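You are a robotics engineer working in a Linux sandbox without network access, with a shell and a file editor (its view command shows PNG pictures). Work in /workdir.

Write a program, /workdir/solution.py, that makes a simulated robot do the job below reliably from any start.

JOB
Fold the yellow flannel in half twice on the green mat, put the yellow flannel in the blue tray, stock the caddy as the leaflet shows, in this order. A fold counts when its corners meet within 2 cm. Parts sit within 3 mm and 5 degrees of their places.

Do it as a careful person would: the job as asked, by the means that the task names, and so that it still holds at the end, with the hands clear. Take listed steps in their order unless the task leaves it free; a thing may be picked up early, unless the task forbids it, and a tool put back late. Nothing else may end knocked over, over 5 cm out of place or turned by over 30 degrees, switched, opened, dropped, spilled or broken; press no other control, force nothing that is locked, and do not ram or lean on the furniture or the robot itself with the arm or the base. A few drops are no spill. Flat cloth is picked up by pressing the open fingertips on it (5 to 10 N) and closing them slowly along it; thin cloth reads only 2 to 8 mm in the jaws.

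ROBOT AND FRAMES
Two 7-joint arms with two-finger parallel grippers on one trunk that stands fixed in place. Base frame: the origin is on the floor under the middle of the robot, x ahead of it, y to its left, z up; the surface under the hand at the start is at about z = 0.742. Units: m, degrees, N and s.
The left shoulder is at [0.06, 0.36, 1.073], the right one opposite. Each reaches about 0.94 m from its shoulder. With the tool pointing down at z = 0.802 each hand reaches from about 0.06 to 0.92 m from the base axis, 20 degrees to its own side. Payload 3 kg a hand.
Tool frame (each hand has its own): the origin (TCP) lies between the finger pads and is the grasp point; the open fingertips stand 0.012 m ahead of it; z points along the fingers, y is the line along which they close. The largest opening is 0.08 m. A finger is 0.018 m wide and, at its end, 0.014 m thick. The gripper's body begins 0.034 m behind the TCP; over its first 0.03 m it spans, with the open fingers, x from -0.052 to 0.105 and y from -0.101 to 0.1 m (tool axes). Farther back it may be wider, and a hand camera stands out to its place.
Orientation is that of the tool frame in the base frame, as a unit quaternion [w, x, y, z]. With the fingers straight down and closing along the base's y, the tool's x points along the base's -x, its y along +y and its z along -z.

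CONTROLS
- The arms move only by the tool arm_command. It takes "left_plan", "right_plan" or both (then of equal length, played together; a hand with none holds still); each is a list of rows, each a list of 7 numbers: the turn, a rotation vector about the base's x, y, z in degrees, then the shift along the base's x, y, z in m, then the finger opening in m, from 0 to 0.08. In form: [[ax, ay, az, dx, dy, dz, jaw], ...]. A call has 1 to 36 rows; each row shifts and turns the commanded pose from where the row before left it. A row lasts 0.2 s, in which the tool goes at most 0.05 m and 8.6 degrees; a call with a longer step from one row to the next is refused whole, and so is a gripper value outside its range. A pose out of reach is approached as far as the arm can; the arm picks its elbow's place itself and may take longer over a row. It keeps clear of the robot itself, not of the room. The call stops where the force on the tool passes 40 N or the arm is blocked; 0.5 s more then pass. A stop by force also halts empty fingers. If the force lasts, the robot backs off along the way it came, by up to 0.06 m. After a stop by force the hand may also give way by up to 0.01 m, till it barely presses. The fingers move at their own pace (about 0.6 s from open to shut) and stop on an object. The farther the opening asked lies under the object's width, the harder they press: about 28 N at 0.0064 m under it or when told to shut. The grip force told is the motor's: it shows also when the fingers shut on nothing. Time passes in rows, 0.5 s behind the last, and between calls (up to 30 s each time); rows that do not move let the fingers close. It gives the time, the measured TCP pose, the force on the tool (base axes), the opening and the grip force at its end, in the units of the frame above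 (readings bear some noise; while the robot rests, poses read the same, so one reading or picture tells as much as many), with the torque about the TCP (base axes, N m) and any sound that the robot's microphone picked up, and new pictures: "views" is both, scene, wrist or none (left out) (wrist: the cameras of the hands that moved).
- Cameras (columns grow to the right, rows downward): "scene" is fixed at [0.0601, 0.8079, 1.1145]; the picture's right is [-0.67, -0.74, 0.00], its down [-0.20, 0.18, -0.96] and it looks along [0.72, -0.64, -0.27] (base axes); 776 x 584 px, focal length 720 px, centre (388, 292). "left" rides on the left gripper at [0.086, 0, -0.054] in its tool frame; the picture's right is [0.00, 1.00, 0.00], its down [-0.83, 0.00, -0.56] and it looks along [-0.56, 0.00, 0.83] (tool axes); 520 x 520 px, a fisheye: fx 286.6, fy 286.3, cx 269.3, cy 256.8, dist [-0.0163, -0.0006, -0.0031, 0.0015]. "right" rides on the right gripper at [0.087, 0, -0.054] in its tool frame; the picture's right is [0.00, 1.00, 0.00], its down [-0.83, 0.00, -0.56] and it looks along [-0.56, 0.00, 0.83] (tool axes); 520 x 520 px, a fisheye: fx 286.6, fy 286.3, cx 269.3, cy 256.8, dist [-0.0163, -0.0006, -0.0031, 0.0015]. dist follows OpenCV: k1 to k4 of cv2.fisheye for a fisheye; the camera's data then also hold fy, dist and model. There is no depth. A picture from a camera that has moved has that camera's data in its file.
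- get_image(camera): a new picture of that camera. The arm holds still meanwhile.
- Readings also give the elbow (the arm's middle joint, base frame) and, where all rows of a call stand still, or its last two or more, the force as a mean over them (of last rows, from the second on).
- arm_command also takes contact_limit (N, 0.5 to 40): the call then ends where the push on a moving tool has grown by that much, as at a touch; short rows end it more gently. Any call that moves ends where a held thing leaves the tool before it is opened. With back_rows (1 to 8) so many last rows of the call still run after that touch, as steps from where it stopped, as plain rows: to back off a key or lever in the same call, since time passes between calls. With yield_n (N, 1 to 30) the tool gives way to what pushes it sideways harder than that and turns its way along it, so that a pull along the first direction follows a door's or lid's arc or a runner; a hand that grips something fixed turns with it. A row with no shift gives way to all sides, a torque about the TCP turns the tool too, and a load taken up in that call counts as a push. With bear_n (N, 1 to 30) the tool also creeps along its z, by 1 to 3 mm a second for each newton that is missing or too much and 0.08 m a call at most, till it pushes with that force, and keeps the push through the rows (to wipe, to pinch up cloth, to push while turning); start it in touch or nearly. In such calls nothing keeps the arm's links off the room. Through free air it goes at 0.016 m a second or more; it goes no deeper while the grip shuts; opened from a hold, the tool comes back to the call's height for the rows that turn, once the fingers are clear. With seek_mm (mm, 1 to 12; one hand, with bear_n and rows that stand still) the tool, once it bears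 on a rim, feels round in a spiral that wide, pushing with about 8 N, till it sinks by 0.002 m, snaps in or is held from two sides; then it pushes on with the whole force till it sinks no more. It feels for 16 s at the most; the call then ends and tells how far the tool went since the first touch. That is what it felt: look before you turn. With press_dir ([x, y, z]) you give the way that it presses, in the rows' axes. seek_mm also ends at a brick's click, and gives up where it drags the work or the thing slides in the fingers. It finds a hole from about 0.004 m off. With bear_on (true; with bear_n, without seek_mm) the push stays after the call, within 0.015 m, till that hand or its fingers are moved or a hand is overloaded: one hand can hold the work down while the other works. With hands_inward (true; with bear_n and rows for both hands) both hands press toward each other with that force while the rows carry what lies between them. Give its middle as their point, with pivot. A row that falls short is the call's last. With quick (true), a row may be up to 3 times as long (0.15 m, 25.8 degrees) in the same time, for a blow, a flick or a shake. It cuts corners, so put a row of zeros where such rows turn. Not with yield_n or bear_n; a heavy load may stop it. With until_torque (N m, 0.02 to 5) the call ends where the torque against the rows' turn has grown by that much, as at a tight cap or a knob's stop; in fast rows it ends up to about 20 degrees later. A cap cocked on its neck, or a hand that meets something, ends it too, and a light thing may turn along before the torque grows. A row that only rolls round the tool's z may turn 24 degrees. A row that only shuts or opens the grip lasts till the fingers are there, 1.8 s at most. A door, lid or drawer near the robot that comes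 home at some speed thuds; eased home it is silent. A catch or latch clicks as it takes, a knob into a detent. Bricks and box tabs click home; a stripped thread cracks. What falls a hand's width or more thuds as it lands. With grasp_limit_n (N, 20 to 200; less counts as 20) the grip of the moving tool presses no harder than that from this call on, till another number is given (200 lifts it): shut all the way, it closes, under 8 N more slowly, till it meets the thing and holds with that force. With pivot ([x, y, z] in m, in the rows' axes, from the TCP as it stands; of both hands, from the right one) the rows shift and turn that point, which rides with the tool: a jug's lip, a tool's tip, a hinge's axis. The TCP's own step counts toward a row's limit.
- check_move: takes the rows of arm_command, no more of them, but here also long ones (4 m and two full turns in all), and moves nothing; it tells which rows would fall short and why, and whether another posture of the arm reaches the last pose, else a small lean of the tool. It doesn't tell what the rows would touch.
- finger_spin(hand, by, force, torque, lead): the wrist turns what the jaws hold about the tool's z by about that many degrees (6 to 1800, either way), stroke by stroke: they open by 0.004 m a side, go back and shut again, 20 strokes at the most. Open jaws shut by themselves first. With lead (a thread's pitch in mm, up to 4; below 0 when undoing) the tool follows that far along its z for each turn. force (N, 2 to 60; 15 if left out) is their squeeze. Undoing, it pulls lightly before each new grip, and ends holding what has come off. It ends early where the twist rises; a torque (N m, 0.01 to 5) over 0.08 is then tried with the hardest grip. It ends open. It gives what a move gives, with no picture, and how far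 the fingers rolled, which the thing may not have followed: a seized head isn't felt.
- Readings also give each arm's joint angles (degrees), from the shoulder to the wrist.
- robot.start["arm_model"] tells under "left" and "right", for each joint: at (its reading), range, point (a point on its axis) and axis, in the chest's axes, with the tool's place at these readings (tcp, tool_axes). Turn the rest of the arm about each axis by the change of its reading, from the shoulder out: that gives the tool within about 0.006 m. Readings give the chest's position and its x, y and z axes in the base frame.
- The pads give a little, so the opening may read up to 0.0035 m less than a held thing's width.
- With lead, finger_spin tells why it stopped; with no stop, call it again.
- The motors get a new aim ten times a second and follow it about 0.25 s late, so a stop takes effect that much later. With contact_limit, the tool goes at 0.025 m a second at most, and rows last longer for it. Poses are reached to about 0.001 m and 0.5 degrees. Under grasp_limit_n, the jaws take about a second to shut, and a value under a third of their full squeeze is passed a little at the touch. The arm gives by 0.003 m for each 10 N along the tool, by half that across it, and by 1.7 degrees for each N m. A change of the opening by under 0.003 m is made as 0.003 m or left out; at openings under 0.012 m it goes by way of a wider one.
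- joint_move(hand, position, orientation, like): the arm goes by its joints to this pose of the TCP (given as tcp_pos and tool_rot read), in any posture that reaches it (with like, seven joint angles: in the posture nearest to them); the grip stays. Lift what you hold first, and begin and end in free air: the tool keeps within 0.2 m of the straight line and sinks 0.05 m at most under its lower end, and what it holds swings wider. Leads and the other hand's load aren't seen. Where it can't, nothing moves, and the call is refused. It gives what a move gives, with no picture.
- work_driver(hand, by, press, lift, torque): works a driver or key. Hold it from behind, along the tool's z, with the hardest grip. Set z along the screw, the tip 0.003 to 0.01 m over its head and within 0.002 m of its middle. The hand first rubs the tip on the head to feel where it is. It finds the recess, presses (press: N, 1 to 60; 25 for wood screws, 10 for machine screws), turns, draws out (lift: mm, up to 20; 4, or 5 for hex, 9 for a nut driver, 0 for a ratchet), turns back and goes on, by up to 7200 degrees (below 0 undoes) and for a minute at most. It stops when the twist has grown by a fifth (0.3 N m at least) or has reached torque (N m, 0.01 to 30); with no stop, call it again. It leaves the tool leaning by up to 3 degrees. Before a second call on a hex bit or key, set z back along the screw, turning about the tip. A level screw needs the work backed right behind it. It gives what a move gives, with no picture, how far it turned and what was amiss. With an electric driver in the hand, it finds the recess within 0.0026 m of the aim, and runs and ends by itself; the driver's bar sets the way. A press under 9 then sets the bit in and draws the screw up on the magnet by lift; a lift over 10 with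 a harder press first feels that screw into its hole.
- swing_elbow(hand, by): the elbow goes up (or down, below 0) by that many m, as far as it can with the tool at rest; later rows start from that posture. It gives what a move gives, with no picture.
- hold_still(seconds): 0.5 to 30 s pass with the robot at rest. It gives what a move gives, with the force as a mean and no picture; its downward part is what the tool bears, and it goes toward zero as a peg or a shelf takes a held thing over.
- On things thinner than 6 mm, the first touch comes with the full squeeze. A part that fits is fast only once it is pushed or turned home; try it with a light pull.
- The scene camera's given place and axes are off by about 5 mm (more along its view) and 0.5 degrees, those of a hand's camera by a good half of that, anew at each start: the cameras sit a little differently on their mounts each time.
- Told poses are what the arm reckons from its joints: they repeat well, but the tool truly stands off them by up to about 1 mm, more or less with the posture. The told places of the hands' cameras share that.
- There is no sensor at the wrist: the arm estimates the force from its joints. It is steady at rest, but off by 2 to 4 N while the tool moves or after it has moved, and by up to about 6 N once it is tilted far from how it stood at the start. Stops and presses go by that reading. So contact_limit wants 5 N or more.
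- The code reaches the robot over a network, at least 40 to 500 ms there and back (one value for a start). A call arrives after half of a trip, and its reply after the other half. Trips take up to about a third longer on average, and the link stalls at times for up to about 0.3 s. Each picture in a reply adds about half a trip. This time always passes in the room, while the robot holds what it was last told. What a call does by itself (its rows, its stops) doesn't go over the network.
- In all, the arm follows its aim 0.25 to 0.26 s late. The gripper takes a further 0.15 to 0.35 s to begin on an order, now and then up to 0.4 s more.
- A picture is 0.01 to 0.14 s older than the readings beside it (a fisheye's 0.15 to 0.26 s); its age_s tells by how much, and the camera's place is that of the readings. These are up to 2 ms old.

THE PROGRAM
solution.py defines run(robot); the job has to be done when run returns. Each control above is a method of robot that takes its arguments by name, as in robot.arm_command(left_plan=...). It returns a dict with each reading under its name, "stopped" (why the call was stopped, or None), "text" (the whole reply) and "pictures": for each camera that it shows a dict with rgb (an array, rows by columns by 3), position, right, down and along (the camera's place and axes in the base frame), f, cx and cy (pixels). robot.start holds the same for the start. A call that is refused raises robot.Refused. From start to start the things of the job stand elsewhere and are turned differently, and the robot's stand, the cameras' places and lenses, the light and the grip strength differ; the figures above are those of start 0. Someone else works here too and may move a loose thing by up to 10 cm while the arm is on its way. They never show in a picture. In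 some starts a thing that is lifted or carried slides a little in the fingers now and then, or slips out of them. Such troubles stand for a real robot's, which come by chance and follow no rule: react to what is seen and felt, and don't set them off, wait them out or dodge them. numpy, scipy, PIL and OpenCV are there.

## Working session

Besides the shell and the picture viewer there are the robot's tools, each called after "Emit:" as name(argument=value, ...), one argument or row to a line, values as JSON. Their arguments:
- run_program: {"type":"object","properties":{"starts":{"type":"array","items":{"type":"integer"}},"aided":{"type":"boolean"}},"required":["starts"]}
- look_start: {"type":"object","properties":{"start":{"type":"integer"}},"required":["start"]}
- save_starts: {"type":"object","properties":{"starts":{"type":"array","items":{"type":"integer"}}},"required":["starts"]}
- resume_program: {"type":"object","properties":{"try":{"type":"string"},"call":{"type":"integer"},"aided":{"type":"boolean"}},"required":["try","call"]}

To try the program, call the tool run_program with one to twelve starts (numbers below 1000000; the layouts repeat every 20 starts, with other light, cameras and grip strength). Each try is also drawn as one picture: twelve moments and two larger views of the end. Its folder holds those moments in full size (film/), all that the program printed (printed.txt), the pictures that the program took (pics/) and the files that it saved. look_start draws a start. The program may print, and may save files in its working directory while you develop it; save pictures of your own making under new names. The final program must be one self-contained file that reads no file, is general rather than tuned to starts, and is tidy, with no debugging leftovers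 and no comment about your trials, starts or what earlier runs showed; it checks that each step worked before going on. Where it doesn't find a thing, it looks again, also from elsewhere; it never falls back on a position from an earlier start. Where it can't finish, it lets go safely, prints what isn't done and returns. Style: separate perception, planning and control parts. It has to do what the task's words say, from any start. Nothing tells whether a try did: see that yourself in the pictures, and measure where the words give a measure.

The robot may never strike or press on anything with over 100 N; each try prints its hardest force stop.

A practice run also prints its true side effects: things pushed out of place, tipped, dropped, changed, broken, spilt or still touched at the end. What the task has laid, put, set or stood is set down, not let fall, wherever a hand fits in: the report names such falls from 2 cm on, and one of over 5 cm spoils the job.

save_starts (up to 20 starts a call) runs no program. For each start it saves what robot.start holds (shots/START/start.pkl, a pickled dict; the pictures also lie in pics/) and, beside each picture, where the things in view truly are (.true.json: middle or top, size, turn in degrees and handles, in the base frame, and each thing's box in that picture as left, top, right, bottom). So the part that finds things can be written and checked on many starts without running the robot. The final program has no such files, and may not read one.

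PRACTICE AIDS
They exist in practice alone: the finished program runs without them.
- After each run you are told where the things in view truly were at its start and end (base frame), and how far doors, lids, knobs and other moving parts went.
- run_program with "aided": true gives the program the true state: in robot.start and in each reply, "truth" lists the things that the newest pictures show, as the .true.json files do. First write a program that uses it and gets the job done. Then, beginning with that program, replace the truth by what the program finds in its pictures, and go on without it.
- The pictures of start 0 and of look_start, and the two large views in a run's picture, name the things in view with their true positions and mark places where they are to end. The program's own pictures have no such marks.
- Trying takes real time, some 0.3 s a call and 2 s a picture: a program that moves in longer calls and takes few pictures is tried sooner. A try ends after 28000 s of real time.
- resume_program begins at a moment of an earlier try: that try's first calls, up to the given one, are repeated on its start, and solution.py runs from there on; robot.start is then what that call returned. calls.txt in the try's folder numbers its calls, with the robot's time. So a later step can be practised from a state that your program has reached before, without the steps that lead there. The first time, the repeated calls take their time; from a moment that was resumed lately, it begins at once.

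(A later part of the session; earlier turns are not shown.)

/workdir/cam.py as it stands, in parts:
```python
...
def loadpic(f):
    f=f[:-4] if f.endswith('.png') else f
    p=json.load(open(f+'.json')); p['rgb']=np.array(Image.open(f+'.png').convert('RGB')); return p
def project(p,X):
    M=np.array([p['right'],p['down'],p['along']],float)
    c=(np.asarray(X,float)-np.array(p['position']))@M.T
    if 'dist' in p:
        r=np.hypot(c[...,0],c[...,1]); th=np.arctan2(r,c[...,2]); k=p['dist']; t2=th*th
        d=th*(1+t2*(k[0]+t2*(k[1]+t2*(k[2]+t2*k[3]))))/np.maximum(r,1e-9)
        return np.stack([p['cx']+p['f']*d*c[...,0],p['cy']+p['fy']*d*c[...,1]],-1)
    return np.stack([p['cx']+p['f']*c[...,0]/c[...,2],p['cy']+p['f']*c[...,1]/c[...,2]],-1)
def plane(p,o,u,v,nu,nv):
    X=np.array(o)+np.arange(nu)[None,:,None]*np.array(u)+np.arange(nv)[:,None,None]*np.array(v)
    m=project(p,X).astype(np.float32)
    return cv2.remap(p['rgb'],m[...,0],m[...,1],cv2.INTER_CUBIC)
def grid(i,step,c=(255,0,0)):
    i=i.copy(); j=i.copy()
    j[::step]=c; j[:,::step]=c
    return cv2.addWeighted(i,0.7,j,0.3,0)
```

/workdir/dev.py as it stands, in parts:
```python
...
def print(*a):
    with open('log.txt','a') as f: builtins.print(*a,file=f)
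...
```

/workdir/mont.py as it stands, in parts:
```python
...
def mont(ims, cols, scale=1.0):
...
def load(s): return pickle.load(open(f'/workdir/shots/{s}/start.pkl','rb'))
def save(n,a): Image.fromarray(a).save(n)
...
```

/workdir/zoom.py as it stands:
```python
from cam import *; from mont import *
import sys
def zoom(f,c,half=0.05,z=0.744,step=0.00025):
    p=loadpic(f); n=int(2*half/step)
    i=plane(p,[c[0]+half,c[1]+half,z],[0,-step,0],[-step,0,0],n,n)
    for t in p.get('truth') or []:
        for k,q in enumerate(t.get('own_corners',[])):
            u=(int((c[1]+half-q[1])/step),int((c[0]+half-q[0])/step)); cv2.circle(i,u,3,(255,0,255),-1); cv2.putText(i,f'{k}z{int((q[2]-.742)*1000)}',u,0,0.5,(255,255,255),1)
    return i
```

```bash
cd /workdir; cat src/b_see.py
```

```text
# ======================================================================================
# Perception: cameras and colours
# ======================================================================================

class View:
    """A picture with its camera, white-balanced and held as brightness and two log colour ratios."""

    def __init__(self, picture):
        self.rgb = np.asarray(picture["rgb"])
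        self.position = np.array(picture["position"], float)
        told = np.array([picture["right"], picture["down"], picture["along"]], float)
        self.axes = Rotation.from_matrix(told).as_matrix()
        self.focal = np.array([picture["f"], picture.get("fy", picture["f"])], float)
        self.centre = np.array([picture["cx"], picture["cy"]], float)
        self.dist = np.array(picture["dist"], float) if "dist" in picture else None
        self.image = self._balanced(self.rgb)

    @staticmethod
    def _balanced(rgb):
        image = rgb.astype(np.float32) + 2
        light, red, blue = colour_ratios(cv2.blur(image, (5, 5))[40:330:4, 60:-60:4])
        grey = (np.abs(red) < 0.16) & (np.abs(blue + 0.03) < 0.2) & (light > 25) & (light < 130)
        if grey.sum() > 150:
            image *= np.exp([-np.median(red[grey]), 0, -np.median(blue[grey])]).astype(np.float32)
        return image

    def remounted(self, mount):
        """The same view from a camera that sits off its told place: a turn and a shift in its own axes."""
        view = copy.copy(self)
        view.position = self.position + mount[3:] @ self.axes
        view.axes = Rotation.from_rotvec(mount[:3], degrees=True).as_matrix().T @ self.axes
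        return view

    def sample(self, points):
        """The colours at points in space."""
        pixels = self.project(points)
        return np.stack([ndimage.map_coordinates(self.image[..., k], [pixels[..., 1], pixels[..., 0]], order=1,
                                                 mode="nearest") for k in range(3)], -1)

    def project(self, points):
        local = (np.asarray(points, float) - self.position) @ self.axes.T
        if self.dist is None:
            return self.centre + self.focal * local[..., :2] / np.maximum(local[..., 2:], 1e-6)
        radius = np.maximum(np.hypot(local[..., 0], local[..., 1]), 1e-9)
        return self.centre + self.focal * local[..., :2] * (self._bent(np.arctan2(radius, local[..., 2])) / radius)[..., None]

    def _bent(self, theta):
        t2, k = theta * theta, self.dist
        return theta * (1 + t2 * (k[0] + t2 * (k[1] + t2 * (k[2] + t2 * k[3]))))

    def rays(self, pixels):
        flat = (np.asarray(pixels, float) - self.centre) / self.focal
        if self.dist is None:
            local = np.concatenate([flat, np.ones_like(flat[..., :1])], -1)
            return local / np.linalg.norm(local, axis=-1, keepdims=True) @ self.axes
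        bent = np.maximum(np.linalg.norm(flat, axis=-1, keepdims=True), 1e-9)
        theta = bent
        for _ in range(4):
            theta = theta * bent / self._bent(theta)
        return np.concatenate([flat / bent * np.sin(theta), np.cos(theta)], -1) @ self.axes

    def on_plane(self, pixels, z):
        rays = self.rays(pixels)
        return self.position + rays * (z - self.position[2]) / np.minimum(rays[..., 2:], -1e-6)

    def shows(self, pixels):
        """Whether pixels lie in the lens's circle and clear of the hand's own body."""
        u, v = pixels[..., 0], pixels[..., 1]
        inside = (u > 1) & (v > 1) & (u < self.rgb.shape[1] - 2) & (v < self.rgb.shape[0] - 2)
        if self.dist is None:
            return inside
        du, dv = u - self.centre[0], v - self.centre[1]
        return inside & (np.hypot(du, dv) < 290) & (dv < 175 - 0.0009 * du ** 2)


def colour_ratios(image):
    """Brightness, log(red / green) and log(blue / green)."""
    return image.mean(-1), np.log(image[..., 0] / image[..., 1]), np.log(image[..., 2] / image[..., 1])


COLOURS = {
    "yellow": lambda light, red, blue: (red > -0.08) & (red < 0.42) & (blue < -0.32 - 1.3 * np.maximum(red, 0)),
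    "warm": lambda light, red, blue: (red > -0.05) & (blue < -0.2 + 0.5 * np.maximum(red, 0)),
    "wood": lambda light, red, blue: (red > 0.1) & (red < 0.5) & (blue < -1.4 * red) & (blue > -0.25 - 1.6 * red),
    "orange": lambda light, red, blue: (red > 0.4) & (blue < -0.7 * red) & (blue > -1.6 * red),
    "red": lambda light, red, blue: (red > 0.45) & (blue > -0.55 * red),
    "blue": lambda light, red, blue: (red < -0.15) & (blue > 0.25),
    "green": lambda light, red, blue: (red < -0.17) & (blue < -0.08),
}


class Plan:
    """A view redrawn as seen from straight above, true to scale at the height z."""

    def __init__(self, view, low, high, z, step=0.001):
        self.low, self.step = np.asarray(low, float), step
        shape = np.round((np.asarray(high) - self.low) / step).astype(int)
        grid = self.low + step * np.moveaxis(np.indices(shape), 0, -1)
        pixels = view.project(np.dstack([grid, np.full(shape, z)])).astype(np.float32)
        self.seen = view.shows(pixels)
        self.image = cv2.remap(view.image, pixels[..., 0], pixels[..., 1], cv2.INTER_LINEAR,
                               borderMode=cv2.BORDER_REPLICATE)
        self.ratios = colour_ratios(cv2.GaussianBlur(self.image, (0, 0), 0.0008 / step))

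    def colour(self, name):
        return COLOURS[name](*self.ratios) & self.seen & (self.ratios[0] > 12)

    def places(self, cells):
        return self.low + self.step * np.asarray(cells, float)

    def sample(self, grid, places):
        cells = (np.asarray(places) - self.low) / self.step
        return ndimage.map_coordinates(grid.astype(np.float32), np.moveaxis(cells, -1, 0), order=1, cval=0.0)

    def outline(self, mask):
        """The anticlockwise outline of a mask's largest patch, in even steps."""
        contours, _ = cv2.findContours(mask.astype(np.uint8), cv2.RETR_EXTERNAL, cv2.CHAIN_APPROX_NONE)
        points = self.places(max(contours, key=cv2.contourArea)[:, 0, ::-1])
        if cv2.contourArea(points.astype(np.float32), oriented=True) < 0:
            points = points[::-1]
        points = ndimage.gaussian_filter1d(points, 1.0, axis=0, mode="wrap")
        walked = np.concatenate([[0], np.cumsum(np.linalg.norm(np.diff(points, axis=0), axis=1))])
        even = np.arange(0, walked[-1], 0.001)
        return np.column_stack([np.interp(even, walked, points[:, k]) for k in (0, 1)])


def softened(errors):
    """Residuals whose squares grow only linearly beyond 1, so that outliers count little."""
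    return np.sign(errors) * np.sqrt(2 * (np.sqrt(1 + errors ** 2) - 1))


def largest(mask):
    labels, count = ndimage.label(mask)
    if count == 0:
        return mask
    return labels == 1 + np.argmax(np.bincount(labels.ravel())[1:])


def disc(radius):
    return cv2.getStructuringElement(cv2.MORPH_ELLIPSE, (2 * radius + 1, 2 * radius + 1))


def opened(mask, radius):
    return cv2.morphologyEx(mask.astype(np.uint8), cv2.MORPH_OPEN, disc(radius)) > 0


def closed(mask, radius):
    return cv2.morphologyEx(mask.astype(np.uint8), cv2.MORPH_CLOSE, disc(radius)) > 0


def grown(mask, radius):
    return cv2.dilate(mask.astype(np.uint8), disc(radius)) > 0


@dataclass(frozen=True, eq=False)
class Rectangle:
    middle: np.ndarray
    size: np.ndarray        # along the axis at yaw, and across it
    yaw: float

    @staticmethod
    def around(points):
        """The smallest rectangle round some points, with its yaw within 45 degrees of x."""
        middle, size, yaw = cv2.minAreaRect((np.asarray(points) * 1000).astype(np.float32))
        swapped = round((yaw - wrap(yaw, 90)) / 90) % 2
        return Rectangle(np.array(middle) / 1000, np.array(size[::-1] if swapped else size) / 1000, wrap(yaw, 90))

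    def place(self, along, across):
        return self.middle + turn2d(self.yaw) @ [along, across]

    def local(self, places):
        return (np.asarray(places) - self.middle) @ turn2d(self.yaw)

    def outside_by(self, places):
        """How far places lie outside the rectangle; below 0 inside."""
        return (np.abs(self.local(places)) - self.size / 2).max(-1)

    @property
    def corners(self):
        return np.array([self.place(*(self.size / 2 * s)) for s in ((-1, -1), (1, -1), (1, 1), (-1, 1))])


def find_mat(view):
    """The green mat's rectangle, or None unless the view shows all of it."""
    plan = Plan(view, (0.35, -0.75), (1.2, 0.65), MAT_Z, 0.002)
    patch = largest(opened(plan.colour("green"), 5))
    if patch.sum() * plan.step ** 2 < 0.06:
        return None
    mat = Rectangle.around(plan.places(np.argwhere(patch)))
    return mat if np.all(mat.size > 0.36) and np.all(mat.size < 0.48) else None


def mat_shows(view, place):
    """Whether the mat, in light or shade, is what the view shows at a place."""
    _, red, _ = colour_ratios(Plan(view, place - 0.003, place + 0.003, MAT_Z).image)
    note("mat shows", np.median(red))
    return np.median(red) < -0.05


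MAT_SIZE = np.array([0.41, 0.42])
MOUNT_SPREAD = np.array([0.25, 0.25, 0.25, 0.0022, 0.0022, 0.004])      # how far off a hand's camera may sit
POSE_SPREAD = np.array([0.07, 0.07, 0.07, 0.0006, 0.0006, 0.0006])      # and the hand from its told pose
TRAY_SIDE, TRAY_TOP = 0.225, BENCH_Z + 0.03
SIDES = np.array([[1.0, 0.0], [0.0, 1.0], [-1.0, 0.0], [0.0, -1.0]])    # a rectangle's outward normals


def find_tray(view):
    """The blue tray's rim, or None unless the view shows about all of it."""
    plan = Plan(view, (0.35, -0.95), (1.2, 0.4), TRAY_TOP, 0.002)
    patch = largest(closed(opened(plan.colour("blue"), 2), 5))
    if patch.sum() * plan.step ** 2 < 0.008:
        return None
    tray = Rectangle.around(plan.places(np.argwhere(patch)))
    return tray if np.all(np.abs(tray.size - TRAY_SIDE) < 0.05) else None


def mat_edges(view, mat):
    """For each side of the mat that shows: its normal, the pixels on it, and its height."""
    found, across = [], np.linspace(-0.012, 0.012, 49)
    for normal in SIDES:
        along = np.arange(-0.17, 0.17, 0.006)
        edge = normal * mat.size / 2 + along[:, None] * left_of(normal)
        z = BENCH_Z if mat.local(view.position[:2]) @ normal > mat.size @ np.abs(normal) / 2 else MAT_Z
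        flat = mat.middle + (edge[:, None] + across[:, None] * normal) @ turn2d(mat.yaw).T
        points = np.dstack([flat, np.full(flat.shape[:2], z)])
        colours = view.sample(points)
        green = colours[..., 1] - colours[..., 0]
        inner, outer = green[:, :10].mean(1, keepdims=True), green[:, -10:].mean(1, keepdims=True)
        share = (green - outer) / np.maximum(inner - outer, 1)
        crossing = across[10] + (share[:, 10:-10].sum(1) - 0.5) * (across[1] - across[0])
        light, red, blue = colour_ratios(colours[:, -10:].mean(1))
        good = (view.shows(view.project(points)).all(1) & COLOURS["green"](*colour_ratios(colours[:, :10].mean(1)))
                & (np.abs(red) < 0.14) & (np.abs(blue) < 0.2) & (share[:, :10].std(1) < 0.1) & (share[:, -10:].std(1) < 0.1)
                & (np.abs(share - 0.5).max(1) < 0.8) & (np.linalg.norm(points[:, 24] - view.position, axis=1) < 0.55))
        if good.sum() >= 8:
            on_edge = points[:, 24] + crossing[:, None] * at(turn2d(mat.yaw) @ normal, 0)
            found.append((normal, view.project(on_edge[good]), z))
    return found


def calibrate(views, mat):
    """How each hand's camera sits on its mount, and where the mat truly lies, from views (hand -> list) of it."""
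    shots = [(hand, view) for hand in views for view in views[hand]]

    def unpack(values):
        offsets = values[3:].reshape(-1, 6)
        mounts = dict(zip(views, offsets[:len(views)] * MOUNT_SPREAD))
        fitted = [view.remounted(mounts[hand] + own * POSE_SPREAD) for (hand, view), own in zip(shots, offsets[len(views):])]
        return mounts, fitted, Rectangle(mat.middle + values[:2] / 1000, MAT_SIZE, mat.yaw + values[2] / 10)

    def misfit(values):
        _, fitted, guess = unpack(values)
        errors = [values[3:]]
        for view, edges in zip(fitted, measured):
            for normal, pixels, z in edges:
                places = view.on_plane(pixels, z)
                off = guess.local(places[:, :2]) @ normal - guess.size @ np.abs(normal) / 2
                errors.append(softened(off / (0.0025 * np.linalg.norm(places - view.position, axis=1))))
        return np.concatenate(errors)

    values = np.zeros(3 + 6 * (len(views) + len(shots)))
    for _ in range(3):
        _, fitted, guess = unpack(values)
        measured = [mat_edges(view, guess) for view in fitted]
        values = optimize.least_squares(misfit, values, method="lm", max_nfev=5 * len(values)).x
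    mounts, _, mat = unpack(values)
    return mounts, mat


# ======================================================================================
# Perception: the flannel
# ======================================================================================

FLANNEL_SIDE = 0.317     # of its silhouette
FLANNEL_Z = MAT_Z + 0.002


@dataclass(frozen=True, eq=False)
class Corner:
    """A corner of an outline, with the directions of its two edges and how far they run straight."""
    tip: np.ndarray
    ahead: np.ndarray       # anticlockwise along the outline
    back: np.ndarray
    run_ahead: float
    run_back: float

    @property
    def angle(self):
        return float(np.degrees(np.arccos(np.clip(self.ahead @ self.back, -1, 1))))

    @property
    def inward(self):
        return unit(self.ahead + self.back)

    @property
    def square(self):
        return abs(self.angle - 90) < 14 and min(self.run_ahead, self.run_back) > 0.035


class Flannel:
    """The flannel's silhouette on the bench, as one view shows it."""

    def __init__(self, view, middle, z=FLANNEL_Z):
        self.view = view
        self.plan = plan = Plan(view, middle - (0.32, 0.52), middle + (0.32, 0.36), z)
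        core = largest(closed(opened(plan.colour("yellow"), 2), 9))
        self.mask = ndimage.binary_fill_holes(largest(opened(plan.colour("warm") & grown(core, 6), 1)))
        self.area = self.mask.sum() * plan.step ** 2
        if self.area < 0.001:
            raise Trouble("the flannel is not in view")
        self.outline = plan.outline(self.mask)
        self.middle = plan.places(np.argwhere(self.mask).mean(0))
        self.depth = (ndimage.distance_transform_edt(self.mask) - ndimage.distance_transform_edt(~self.mask)) * plan.step

    def inside_by(self, places):
        return self.plan.sample(self.depth + 1, places) - 1

    def farthest(self, direction):
        return self.outline[np.argmax(self.outline @ direction)]

    def corners(self):
        """The outline's sharp convex corners."""
        line, reach = self.outline, 18
        ahead, back = np.roll(line, -reach, 0) - line, np.roll(line, reach, 0) - line
        inner = np.degrees(np.arctan2(ahead[:, 0] * back[:, 1] - ahead[:, 1] * back[:, 0], (ahead * back).sum(1))) % 360
        peaks = np.flatnonzero((inner == ndimage.minimum_filter1d(inner, 2 * reach + 1, mode="wrap")) & (inner < 135))
        return [self._corner_at(index) for index in peaks]

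    def _corner_at(self, index):
        edges = []
        for way in (1, -1):
            points = self.outline[(index + way * np.arange(4, 300)) % len(self.outline)]
            start = points[:28].mean(0)
            direction = unit(points[18:28].mean(0) - points[:10].mean(0))
            off = np.abs((points - start) @ left_of(direction)) > 0.002 + 0.1 * np.abs((points - start) @ direction)
            edges.append((start, direction, 0.004 + 0.001 * (np.argmax(off) if off.any() else len(off))))
        (p, u, run_u), (q, v, run_v) = edges
        tip = self.outline[index]
        if abs(u @ left_of(v)) > 0.5:
            meeting = p + u * ((q - p) @ left_of(v)) / (u @ left_of(v))
            tip = meeting if np.linalg.norm(meeting - tip) < 0.006 else tip
        return Corner(tip, u, v, run_u, run_v)

    def outer_corner(self, direction):
        """The square corner that stands out farthest in this direction, or None."""
        direction = unit(direction)
        found = [c for c in self.corners() if c.square and c.inward @ direction < -0.5
                 and (self.farthest(direction) - c.tip) @ direction < 0.025]
        return max(found, key=lambda c: c.tip @ direction, default=None)

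    def reach(self, start, direction, half_width=0.008):
        """How far the silhouette extends from start in a direction, within a narrow band."""
        offsets = self.outline - start
        band = np.abs(offsets @ left_of(direction)) < half_width
        return float((offsets[band] @ direction).max()) if band.any() else 0.0

    def spread_sheet(self):
        """The flannel's square if it lies open from its near edge to well past its middle, else None."""
        left, right = self.outer_corner([-1, 1]), self.outer_corner([-1, -1])
        if left is None or right is None:
            return None
        side, across = np.linalg.norm(left.tip - right.tip), unit(left.tip - right.tip)
        sheet = Rectangle((left.tip + right.tip) / 2 - FLANNEL_SIDE / 2 * left_of(across), np.array([FLANNEL_SIDE, side]),
                          angle_of(across) - 90)
        depths, asides = np.arange(0.0, 0.205, 0.01) - FLANNEL_SIDE / 2, np.linspace(-side / 2, side / 2, 25)
        rim = ([sheet.place(depth, way * side / 2) for depth in depths for way in (-1, 1)]
               + [sheet.place(depths[0], aside) for aside in asides])
        gaps = self.inside_by(np.array(rim))
        note("sheet", side, sheet.yaw, gaps.min(), gaps.max(), left.tip, right.tip)
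        if abs(side - FLANNEL_SIDE) < 0.012 and abs(sheet.yaw) < 15 and gaps.min() > -0.011 and gaps.max() < 0.008:
            return sheet
        return None

    def box(self):
        return Rectangle.around(self.outline)

    def is_folded(self, times, slack=0.0):
        """Whether the silhouette is the full rectangle of a flannel folded once or twice, with no layer standing out."""
        box = self.box()
        sides = np.array([FLANNEL_SIDE / 2, FLANNEL_SIDE / times])
        over = np.sort(box.size) - sides
        note("box", box.size, box.yaw, self.area / sides.prod(), self.area / box.size.prod())
        return bool(np.all(over > -0.008 - slack) and np.all(over < 0.02 + slack) and self.area > (0.95 - 8 * slack) * sides.prod())

    def lies_in(self, tray):
        """Whether all of the flannel shows within the tray's rim."""
        pixels = self.view.project(np.column_stack([self.outline, np.full(len(self.outline), FLANNEL_Z)]))
        note("inside", tray.outside_by(self.view.on_plane(pixels, TRAY_TOP)[:, :2]).max())
        return tray.outside_by(self.view.on_plane(pixels, TRAY_TOP)[:, :2]).max() < 0
```

```bash
cd /workdir; cat cam.py mont.py zv.py st.py | head -120; ls runs/047_start0; python3 -c "
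import json
d=json.load(open('runs/047_start0/c034_left.json'))
for t in d['truth']: print(t)
print(d['pose'])
"
```

```text
import numpy as np, json, cv2, glob
from PIL import Image
def loadpic(f):
    f=f[:-4] if f.endswith('.png') else f
    p=json.load(open(f+'.json')); p['rgb']=np.array(Image.open(f+'.png').convert('RGB')); return p
def project(p,X):
    M=np.array([p['right'],p['down'],p['along']],float)
    c=(np.asarray(X,float)-np.array(p['position']))@M.T
    if 'dist' in p:
        r=np.hypot(c[...,0],c[...,1]); th=np.arctan2(r,c[...,2]); k=p['dist']; t2=th*th
        d=th*(1+t2*(k[0]+t2*(k[1]+t2*(k[2]+t2*k[3]))))/np.maximum(r,1e-9)
        return np.stack([p['cx']+p['f']*d*c[...,0],p['cy']+p['fy']*d*c[...,1]],-1)
    return np.stack([p['cx']+p['f']*c[...,0]/c[...,2],p['cy']+p['f']*c[...,1]/c[...,2]],-1)
def plane(p,o,u,v,nu,nv):
    X=np.array(o)+np.arange(nu)[None,:,None]*np.array(u)+np.arange(nv)[:,None,None]*np.array(v)
    m=project(p,X).astype(np.float32)
    return cv2.remap(p['rgb'],m[...,0],m[...,1],cv2.INTER_CUBIC)
def grid(i,step,c=(255,0,0)):
    i=i.copy(); j=i.copy()
    j[::step]=c; j[:,::step]=c
    return cv2.addWeighted(i,0.7,j,0.3,0)
import sys, pickle, numpy as np, cv2
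from PIL import Image
def mont(ims, cols, scale=1.0):
    ims=[cv2.resize(i,None,fx=scale,fy=scale,interpolation=cv2.INTER_AREA if scale<1 else cv2.INTER_CUBIC) for i in ims]
    h=max(i.shape[0] for i in ims); w=max(i.shape[1] for i in ims)
    rows=(len(ims)+cols-1)//cols
    o=np.zeros((rows*h,cols*w,3),np.uint8)
    for k,i in enumerate(ims):
        if i.ndim==2: i=np.dstack([i]*3)
        o[(k//cols)*h:(k//cols)*h+i.shape[0],(k%cols)*w:(k%cols)*w+i.shape[1]]=i
    return o
def load(s): return pickle.load(open(f'/workdir/shots/{s}/start.pkl','rb'))
def save(n,a): Image.fromarray(a).save(n)
if __name__=='__main__':
    for g in range(0,20,6):
        ims=[]
        for s in range(g,min(20,g+6)):
            i=load(s)['pictures']['scene']['rgb'][130:].copy(); cv2.putText(i,str(s),(10,30),0,1,(255,0,0),2); ims.append(i)
        save(f'v/scene{g}.png',mont(ims,2))
from zoom import *
import glob,sys
d=glob.glob(f'runs/{sys.argv[1]}*')[0]+'/'; S=int(sys.argv[3])
ims=[]
for f in sorted(glob.glob(d+'c[0-9]*.png')):
    n=f.split('/')[-1][1:4]; i=np.array(Image.open(f)); p=loadpic(f)
    t=[t for t in p['truth'] if t['name']=='yellow flannel']
    if glob.glob(d+f'top{n}.png') and t: i=zoom(f,t[0]['centre'],0.135,0.746,0.27/S)
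    elif 'scene' in f and t:
        u,v=project(p,np.array(t[0]['centre'])).ravel().astype(int); u=np.clip(u,80,690); i=cv2.resize(i[v-90:v+70,u-80:u+80],(S,S),interpolation=cv2.INTER_CUBIC)
    else: i=cv2.resize(i,(S,S),interpolation=cv2.INTER_AREA)
    i=i.copy(); cv2.putText(i,n,(5,22),0,0.8,(255,0,255),2); ims.append(i)
save('v/a.png',mont(ims,int(sys.argv[2]),1))
"""Zoomed views of given calls: run cols size half start:call ..."""
from zoom import *
import glob,sys
run,cols,S,half=sys.argv[1],int(sys.argv[2]),int(sys.argv[3]),float(sys.argv[4]); ims=[]
for spec in sys.argv[5:]:
    s,ns=spec.split(':')
    for n in ns.split(','):
        raw=n.endswith('r'); n=int(n.rstrip('r'))
        f=glob.glob(f'runs/{run}_start{s}/c{n:03d}_*.png')[0]; p=loadpic(f)
        t=[t for t in p['truth'] or [] if t['name']=='yellow flannel']
        i=cv2.resize(np.array(Image.open(f)),(S,S),interpolation=cv2.INTER_AREA) if raw or not t else zoom(f,t[0]['centre'],half,0.746,2*half/S*0.99999)
        i=np.ascontiguousarray(i[:S,:S]); cv2.putText(i,f'{s}:{n}',(5,22),0,0.7,(255,0,255),2); ims.append(i)
save('v/a.png',mont(ims,cols,1))
c001_scene.json
c001_scene.png
c003_right.json
c003_right.png
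c006_right.json
c006_right.png
c009_right.json
c009_right.png
c012_right.json
c012_right.png
c016_left.json
c016_left.png
c019_left.json
c019_left.png
c022_left.json
c022_left.png
c025_left.json
c025_left.png
c028_left.json
c028_left.png
c031_left.json
c031_left.png
c034_left.json
c034_left.png
c037_left.json
c037_left.png
c040_left.json
c040_left.png
c043_left.json
c043_left.png
c046_left.json
c046_left.png
c049_left.json
c049_left.png
c052_left.json
c052_left.png
c055_left.json
c055_left.png
calls.txt
film
film.png
log.txt
pics
printed.txt
sol_used.py
solution.py
{'name': 'yellow flannel', 'centre': [0.716, -0.055, 0.763], 'corners': [[0.677, -0.169, 0.743], [0.724, -0.193, 0.743], [0.751, 0.056, 0.75], [0.703, 0.064, 0.754]], 'top_z': 0.804, 'own_corners': [[0.7, 0.059, 0.743], [0.766, -0.032, 0.745], [0.677, -0.169, 0.743], [0.727, -0.04, 0.784]], 'lies_open': 0.2}
{'name': 'green mat', 'top': [0.758, -0.02, 0.742], 'size': [0.42, 0.41], 'yaw': -90.0}
{'name': 'tray', 'top': [0.728, -0.36, 0.744], 'size': [0.211, 0.211], 'yaw': -90.0}
{'name': 'polishing caddy', 'centre': [0.847, 0.21, 0.758], 'size': [0.2, 0.12, 0.032], 'yaw': 90.0, 'tilt': 1, 'foot_top_z': [0.74, 0.775]}
{'name': 'polish bottle', 'centre': [0.674, 0.305, 0.783], 'size': [0.036, 0.036, 0.086], 'yaw': -44.0, 'tilt': 0, 'foot_top_z': [0.74, 0.826]}
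{'name': 'large felt bob', 'centre': [0.567, 0.485, 0.771], 'size': [0.044, 0.044, 0.062], 'yaw': -173.0, 'tilt': 0, 'foot_top_z': [0.74, 0.802]}
{'name': 'small felt bob', 'centre': [0.702, 0.447, 0.773], 'size': [0.03, 0.03, 0.066], 'yaw': -116.0, 'tilt': 0, 'foot_top_z': [0.74, 0.806]}
{'name': 'compound bar', 'centre': [0.615, 0.239, 0.767], 'size': [0.036, 0.022, 0.055], 'yaw': 113.0, 'tilt': 0, 'foot_top_z': [0.74, 0.795]}
{'name': 'compound bar', 'centre': [0.631, 0.386, 0.767], 'size': [0.036, 0.022, 0.055], 'yaw': 55.0, 'tilt': 0, 'foot_top_z': [0.74, 0.795]}
{'name': 'compound bar', 'centre': [0.752, 0.365, 0.767], 'size': [0.036, 0.022, 0.055], 'yaw': 10.0, 'tilt': 0, 'foot_top_z': [0.74, 0.795]}
{'name': 'leaflet', 'centre': [1.093, 0.369, 0.873], 'size': [0.42, 0.193, 0.265], 'yaw': -83.0, 'tilt': 0, 'foot_top_z': [0.74, 1.005]}
{'name': 'blue tray', 'centre': [0.728, -0.36, 0.755], 'size': [0.225, 0.225, 0.03], 'yaw': -90.0, 'tilt': 0, 'foot_top_z': [0.74, 0.77]}
{'left_tcp_pos': [0.8164, 0.21, 0.9], 'left_tool_rot': [-0.001, 0.002, 1.0, 0.0], 'left_ft_force': [0.0, -0.9, -1.7], 'left_mean force': [0.05, -0.82, -1.71], 'left_torque': [0.0, 0.02, 0.02], 'left_gripper_width': 0.08, 'left_gripper_force': 0.0, 'left_joint angles': [10.2, 52.8, 1.6, 62.7, -1.4, 64.6, 11.6], 'left_elbow': [0.3559, 0.3038, 1.1978]}
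```

```bash
cd /workdir; python3 -c "
from PIL import Image
fs=['c028_left','c031_left','c034_left','c037_left','c040_left','c043_left']
im=Image.new('RGB',(1560,1040))
for i,f in enumerate(fs): im.paste(Image.open(f'runs/047_start0/{f}.png'),(520*(i%3),520*(i//3)))
im.save('v/a.png')"
```

```text
(no output)
```

View /workdir/v/a.png

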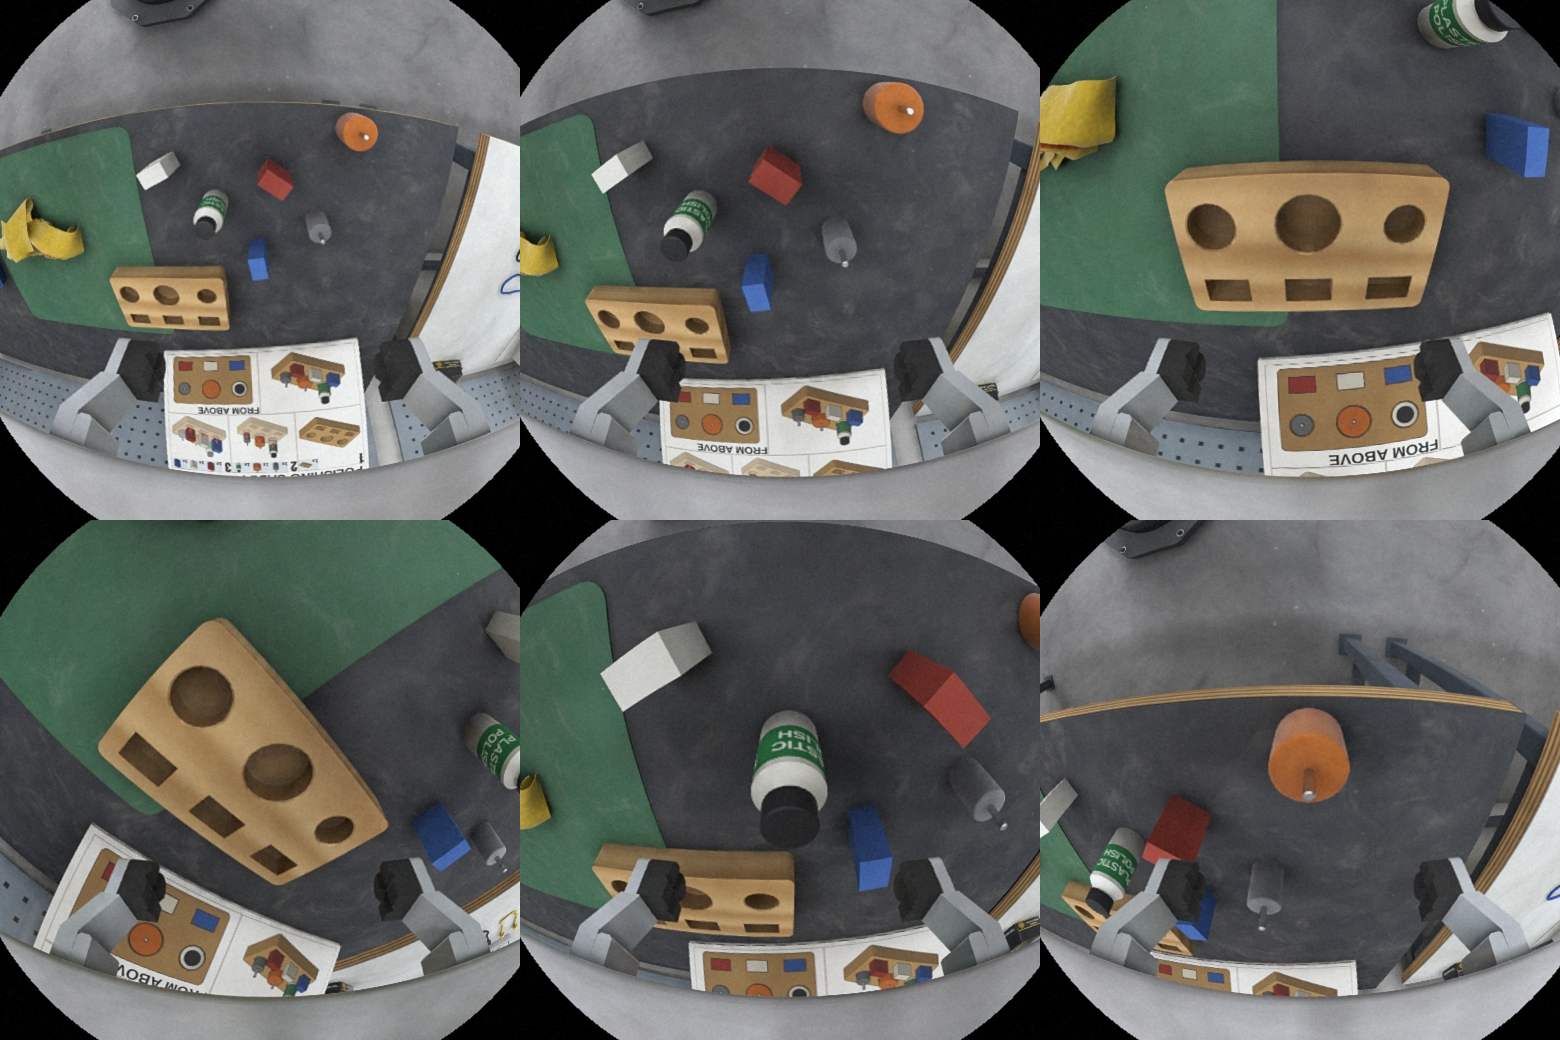

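```bash
cd /workdir; cat > t_z.py <<'E'
from cam import *; from mont import *
ims=[]
for s in (0,7,12):
  for k,n in ((0,40),(1,43),(2,46),(3,49)):
    p=loadpic(f'runs/047_start{s}/c{n:03d}_left.png')
    parts=[t for t in p['truth'] if t['name'] in('polish bottle','large felt bob','small felt bob','compound bar')]
    tcp=np.array(p['pose']['left_tcp_pos']); t=min(parts,key=lambda t:np.linalg.norm(np.array(t['centre'])[:2]-tcp[:2]))
    u,v=project(p,np.array(t['centre'])).astype(int)
    ims.append(cv2.resize(p['rgb'][max(v-80,0):v+100,u-70:u+70],(350,450),interpolation=cv2.INTER_CUBIC))
save('v/a.png',mont(ims,4))
# leaflet in all layouts
ims=[]
for s in range(20):
    st=load(s); p=st['pictures']['scene']
    T=json.load(open(glob.glob(f'shots/{s}/**/*scene*.true.json',recursive=True)[0]))
    T=T if isinstance(T,list) else T.get('things',T)
    t=[t for t in T if t['name']=='leaflet'][0]
    c=np.array(t['centre']); y=np.radians(t['yaw']); u=np.array([np.cos(y),np.sin(y),0]); back=np.array([-u[1],u[0],0])
    v=-(back*0.193+np.array([0,0,0.265])); v/=np.linalg.norm(v)
    best=None
    i=plane(p,c-0.22*u-0.17*v,u*0.0014,v*0.0014,314,240); cv2.putText(i,str(s),(5,20),0,0.7,(255,0,255),2); ims.append(i)
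save('v/b.png',mont(ims,5))
E
python3 t_z.py
```

```text
Traceback (most recent call last):
  File "/workdir/t_z.py", line 17, in <module>
    t=[t for t in T if t['name']=='leaflet'][0]
      ~~~~~~~~~~~~~~~~~~~~~~~~~~~~~~~~~~~~~~^^^
IndexError: list index out of range
```

View /workdir/v/a.png

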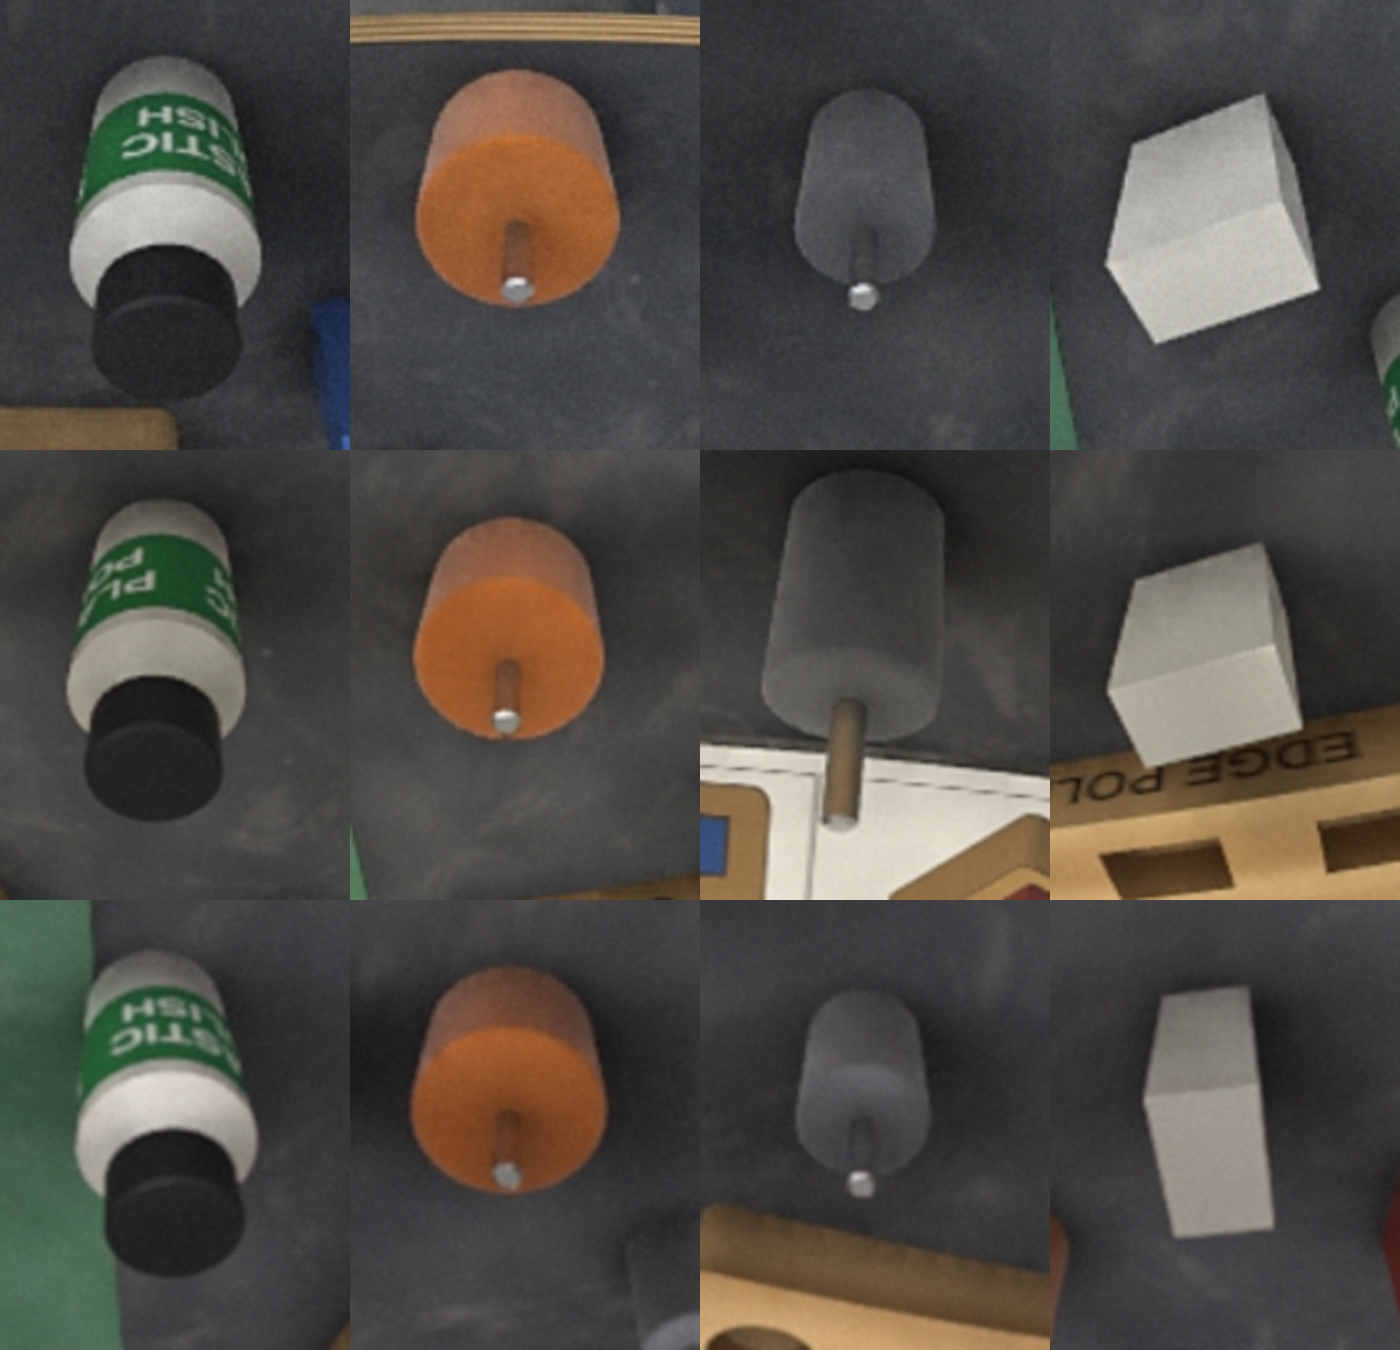

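View /workdir/v/b.png

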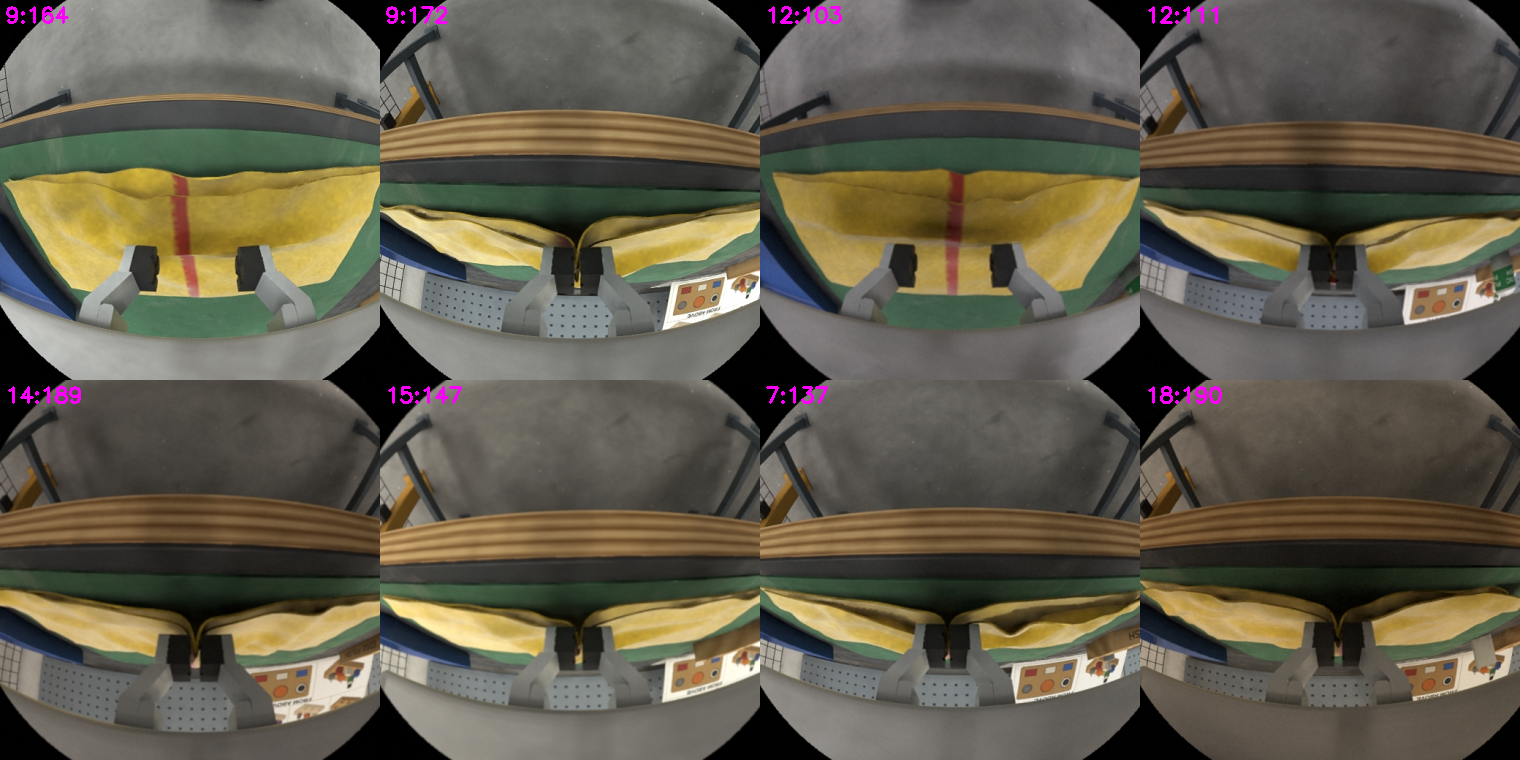

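```bash
cd /workdir; cat > t_z.py <<'E'
from cam import *; from mont import *
ims=[]
for s in range(20):
    st=load(s); best=None
    for f in glob.glob(f'shots/{s}/**/*.true.json',recursive=True):
        T=json.load(open(f)); T=T if isinstance(T,list) else T.get('things',T)
        for t in T:
            if t['name']=='leaflet': best=t
    if best is None: print(s,'none'); best={'centre':[1.093,0.3,0.873],'yaw':-90}
    t=best; print(s,t['centre'],t['yaw'])
    c=np.array(t['centre']); y=np.radians(t['yaw']); u=np.array([np.cos(y),np.sin(y),0]); back=np.array([-u[1],u[0],0])
    v=-(back*0.193+np.array([0,0,0.265])); v/=np.linalg.norm(v)
    i=plane(st['pictures']['scene'],c-0.22*u-0.17*v,u*0.0014,v*0.0014,314,240); cv2.putText(i,str(s),(5,20),0,0.7,(255,0,255),2); ims.append(i)
save('v/b.png',mont(ims,5))
E
python3 t_z.py
```

```text
0 none
0 [1.093, 0.3, 0.873] -90
1 none
1 [1.093, 0.3, 0.873] -90
2 none
2 [1.093, 0.3, 0.873] -90
3 none
3 [1.093, 0.3, 0.873] -90
4 none
4 [1.093, 0.3, 0.873] -90
5 none
5 [1.093, 0.3, 0.873] -90
6 none
6 [1.093, 0.3, 0.873] -90
7 none
7 [1.093, 0.3, 0.873] -90
8 none
8 [1.093, 0.3, 0.873] -90
9 none
9 [1.093, 0.3, 0.873] -90
10 none
10 [1.093, 0.3, 0.873] -90
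11 none
11 [1.093, 0.3, 0.873] -90
12 none
12 [1.093, 0.3, 0.873] -90
13 none
13 [1.093, 0.3, 0.873] -90
14 none
14 [1.093, 0.3, 0.873] -90
15 none
15 [1.093, 0.3, 0.873] -90
16 none
16 [1.093, 0.3, 0.873] -90
17 none
17 [1.093, 0.3, 0.873] -90
18 none
18 [1.093, 0.3, 0.873] -90
19 none
19 [1.093, 0.3, 0.873] -90
```

View /workdir/v/b.png

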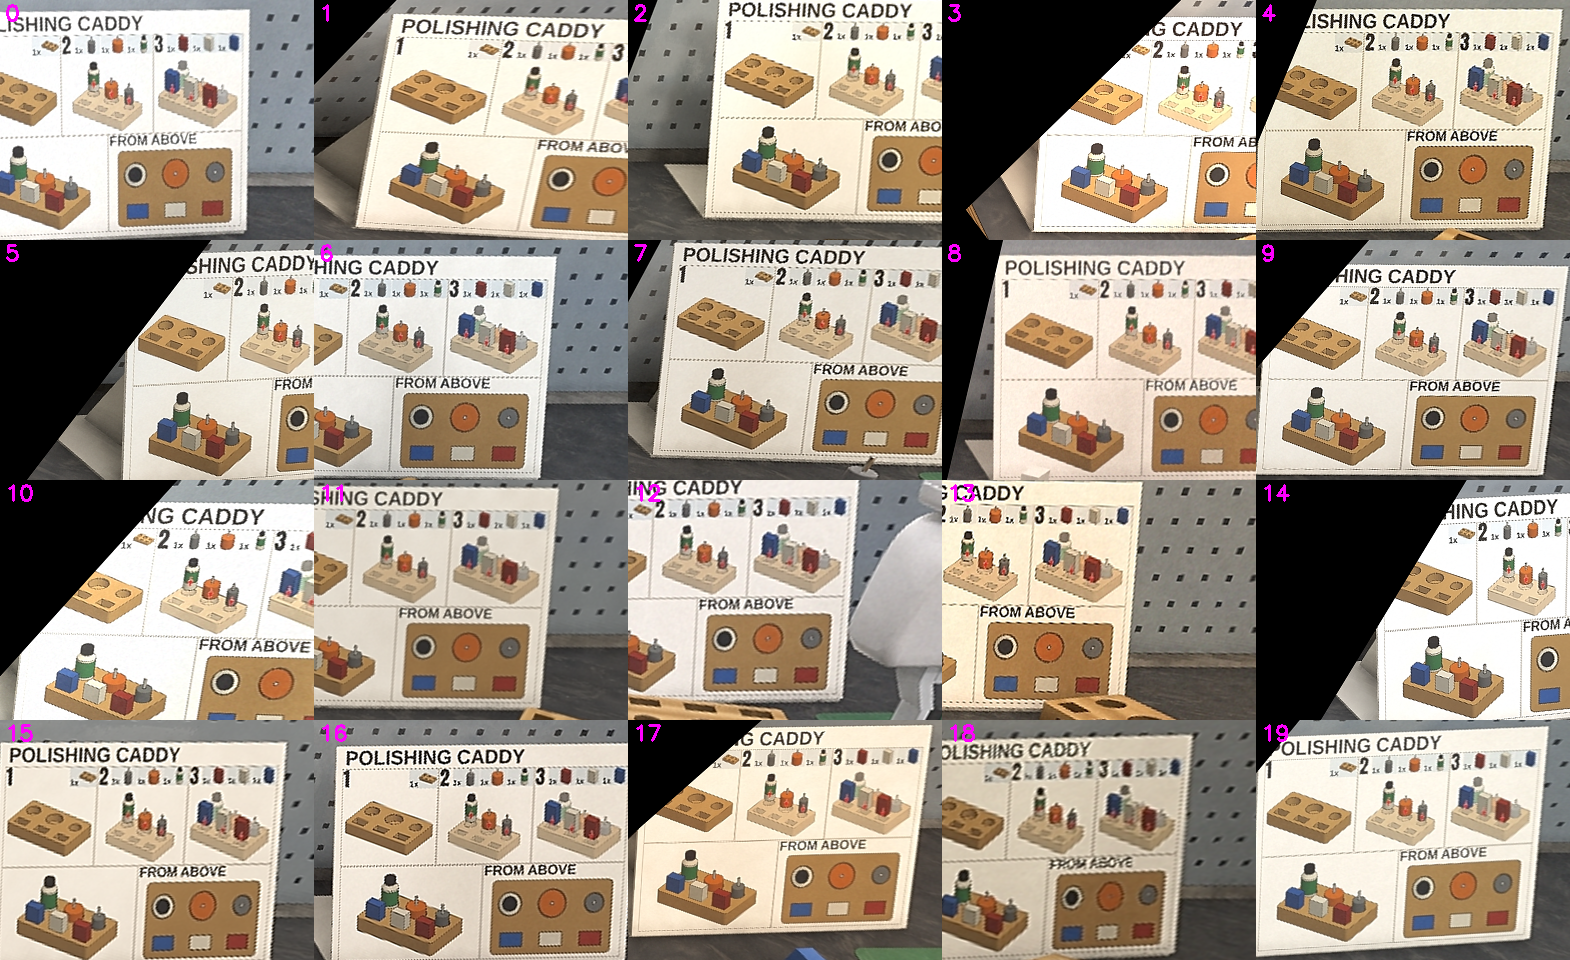

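```bash
cd /workdir; cat > t_z.py <<'E'
from cam import *; from mont import *
from scipy.spatial.transform import Rotation as R
ims=[]
for f in ('runs/047_start0/c028_left.png','runs/057_start9/c164_left.png','runs/057_start9/c172_left.png'):
    p=loadpic(f); q=p['pose']['left_tool_rot']; M=R.from_quat([*q[1:],q[0]]).as_matrix(); t=np.array(p['pose']['left_tcp_pos'])
    print(p['pose']['left_gripper_width'])
    i=plane(p,t+M@[0.009,-0.1,0.03],M[:,1]*0.0002,-M[:,2]*0.0002,1000,400)
    i=grid(i,50); cv2.line(i,(0,150),(1000,150),(0,255,0),1); cv2.line(i,(500,0),(500,400),(0,255,0),1); ims.append(i)
save('v/a.png',mont(ims,1))
E
python3 t_z.py
```

```text
0.08
0.0393
0.003
```

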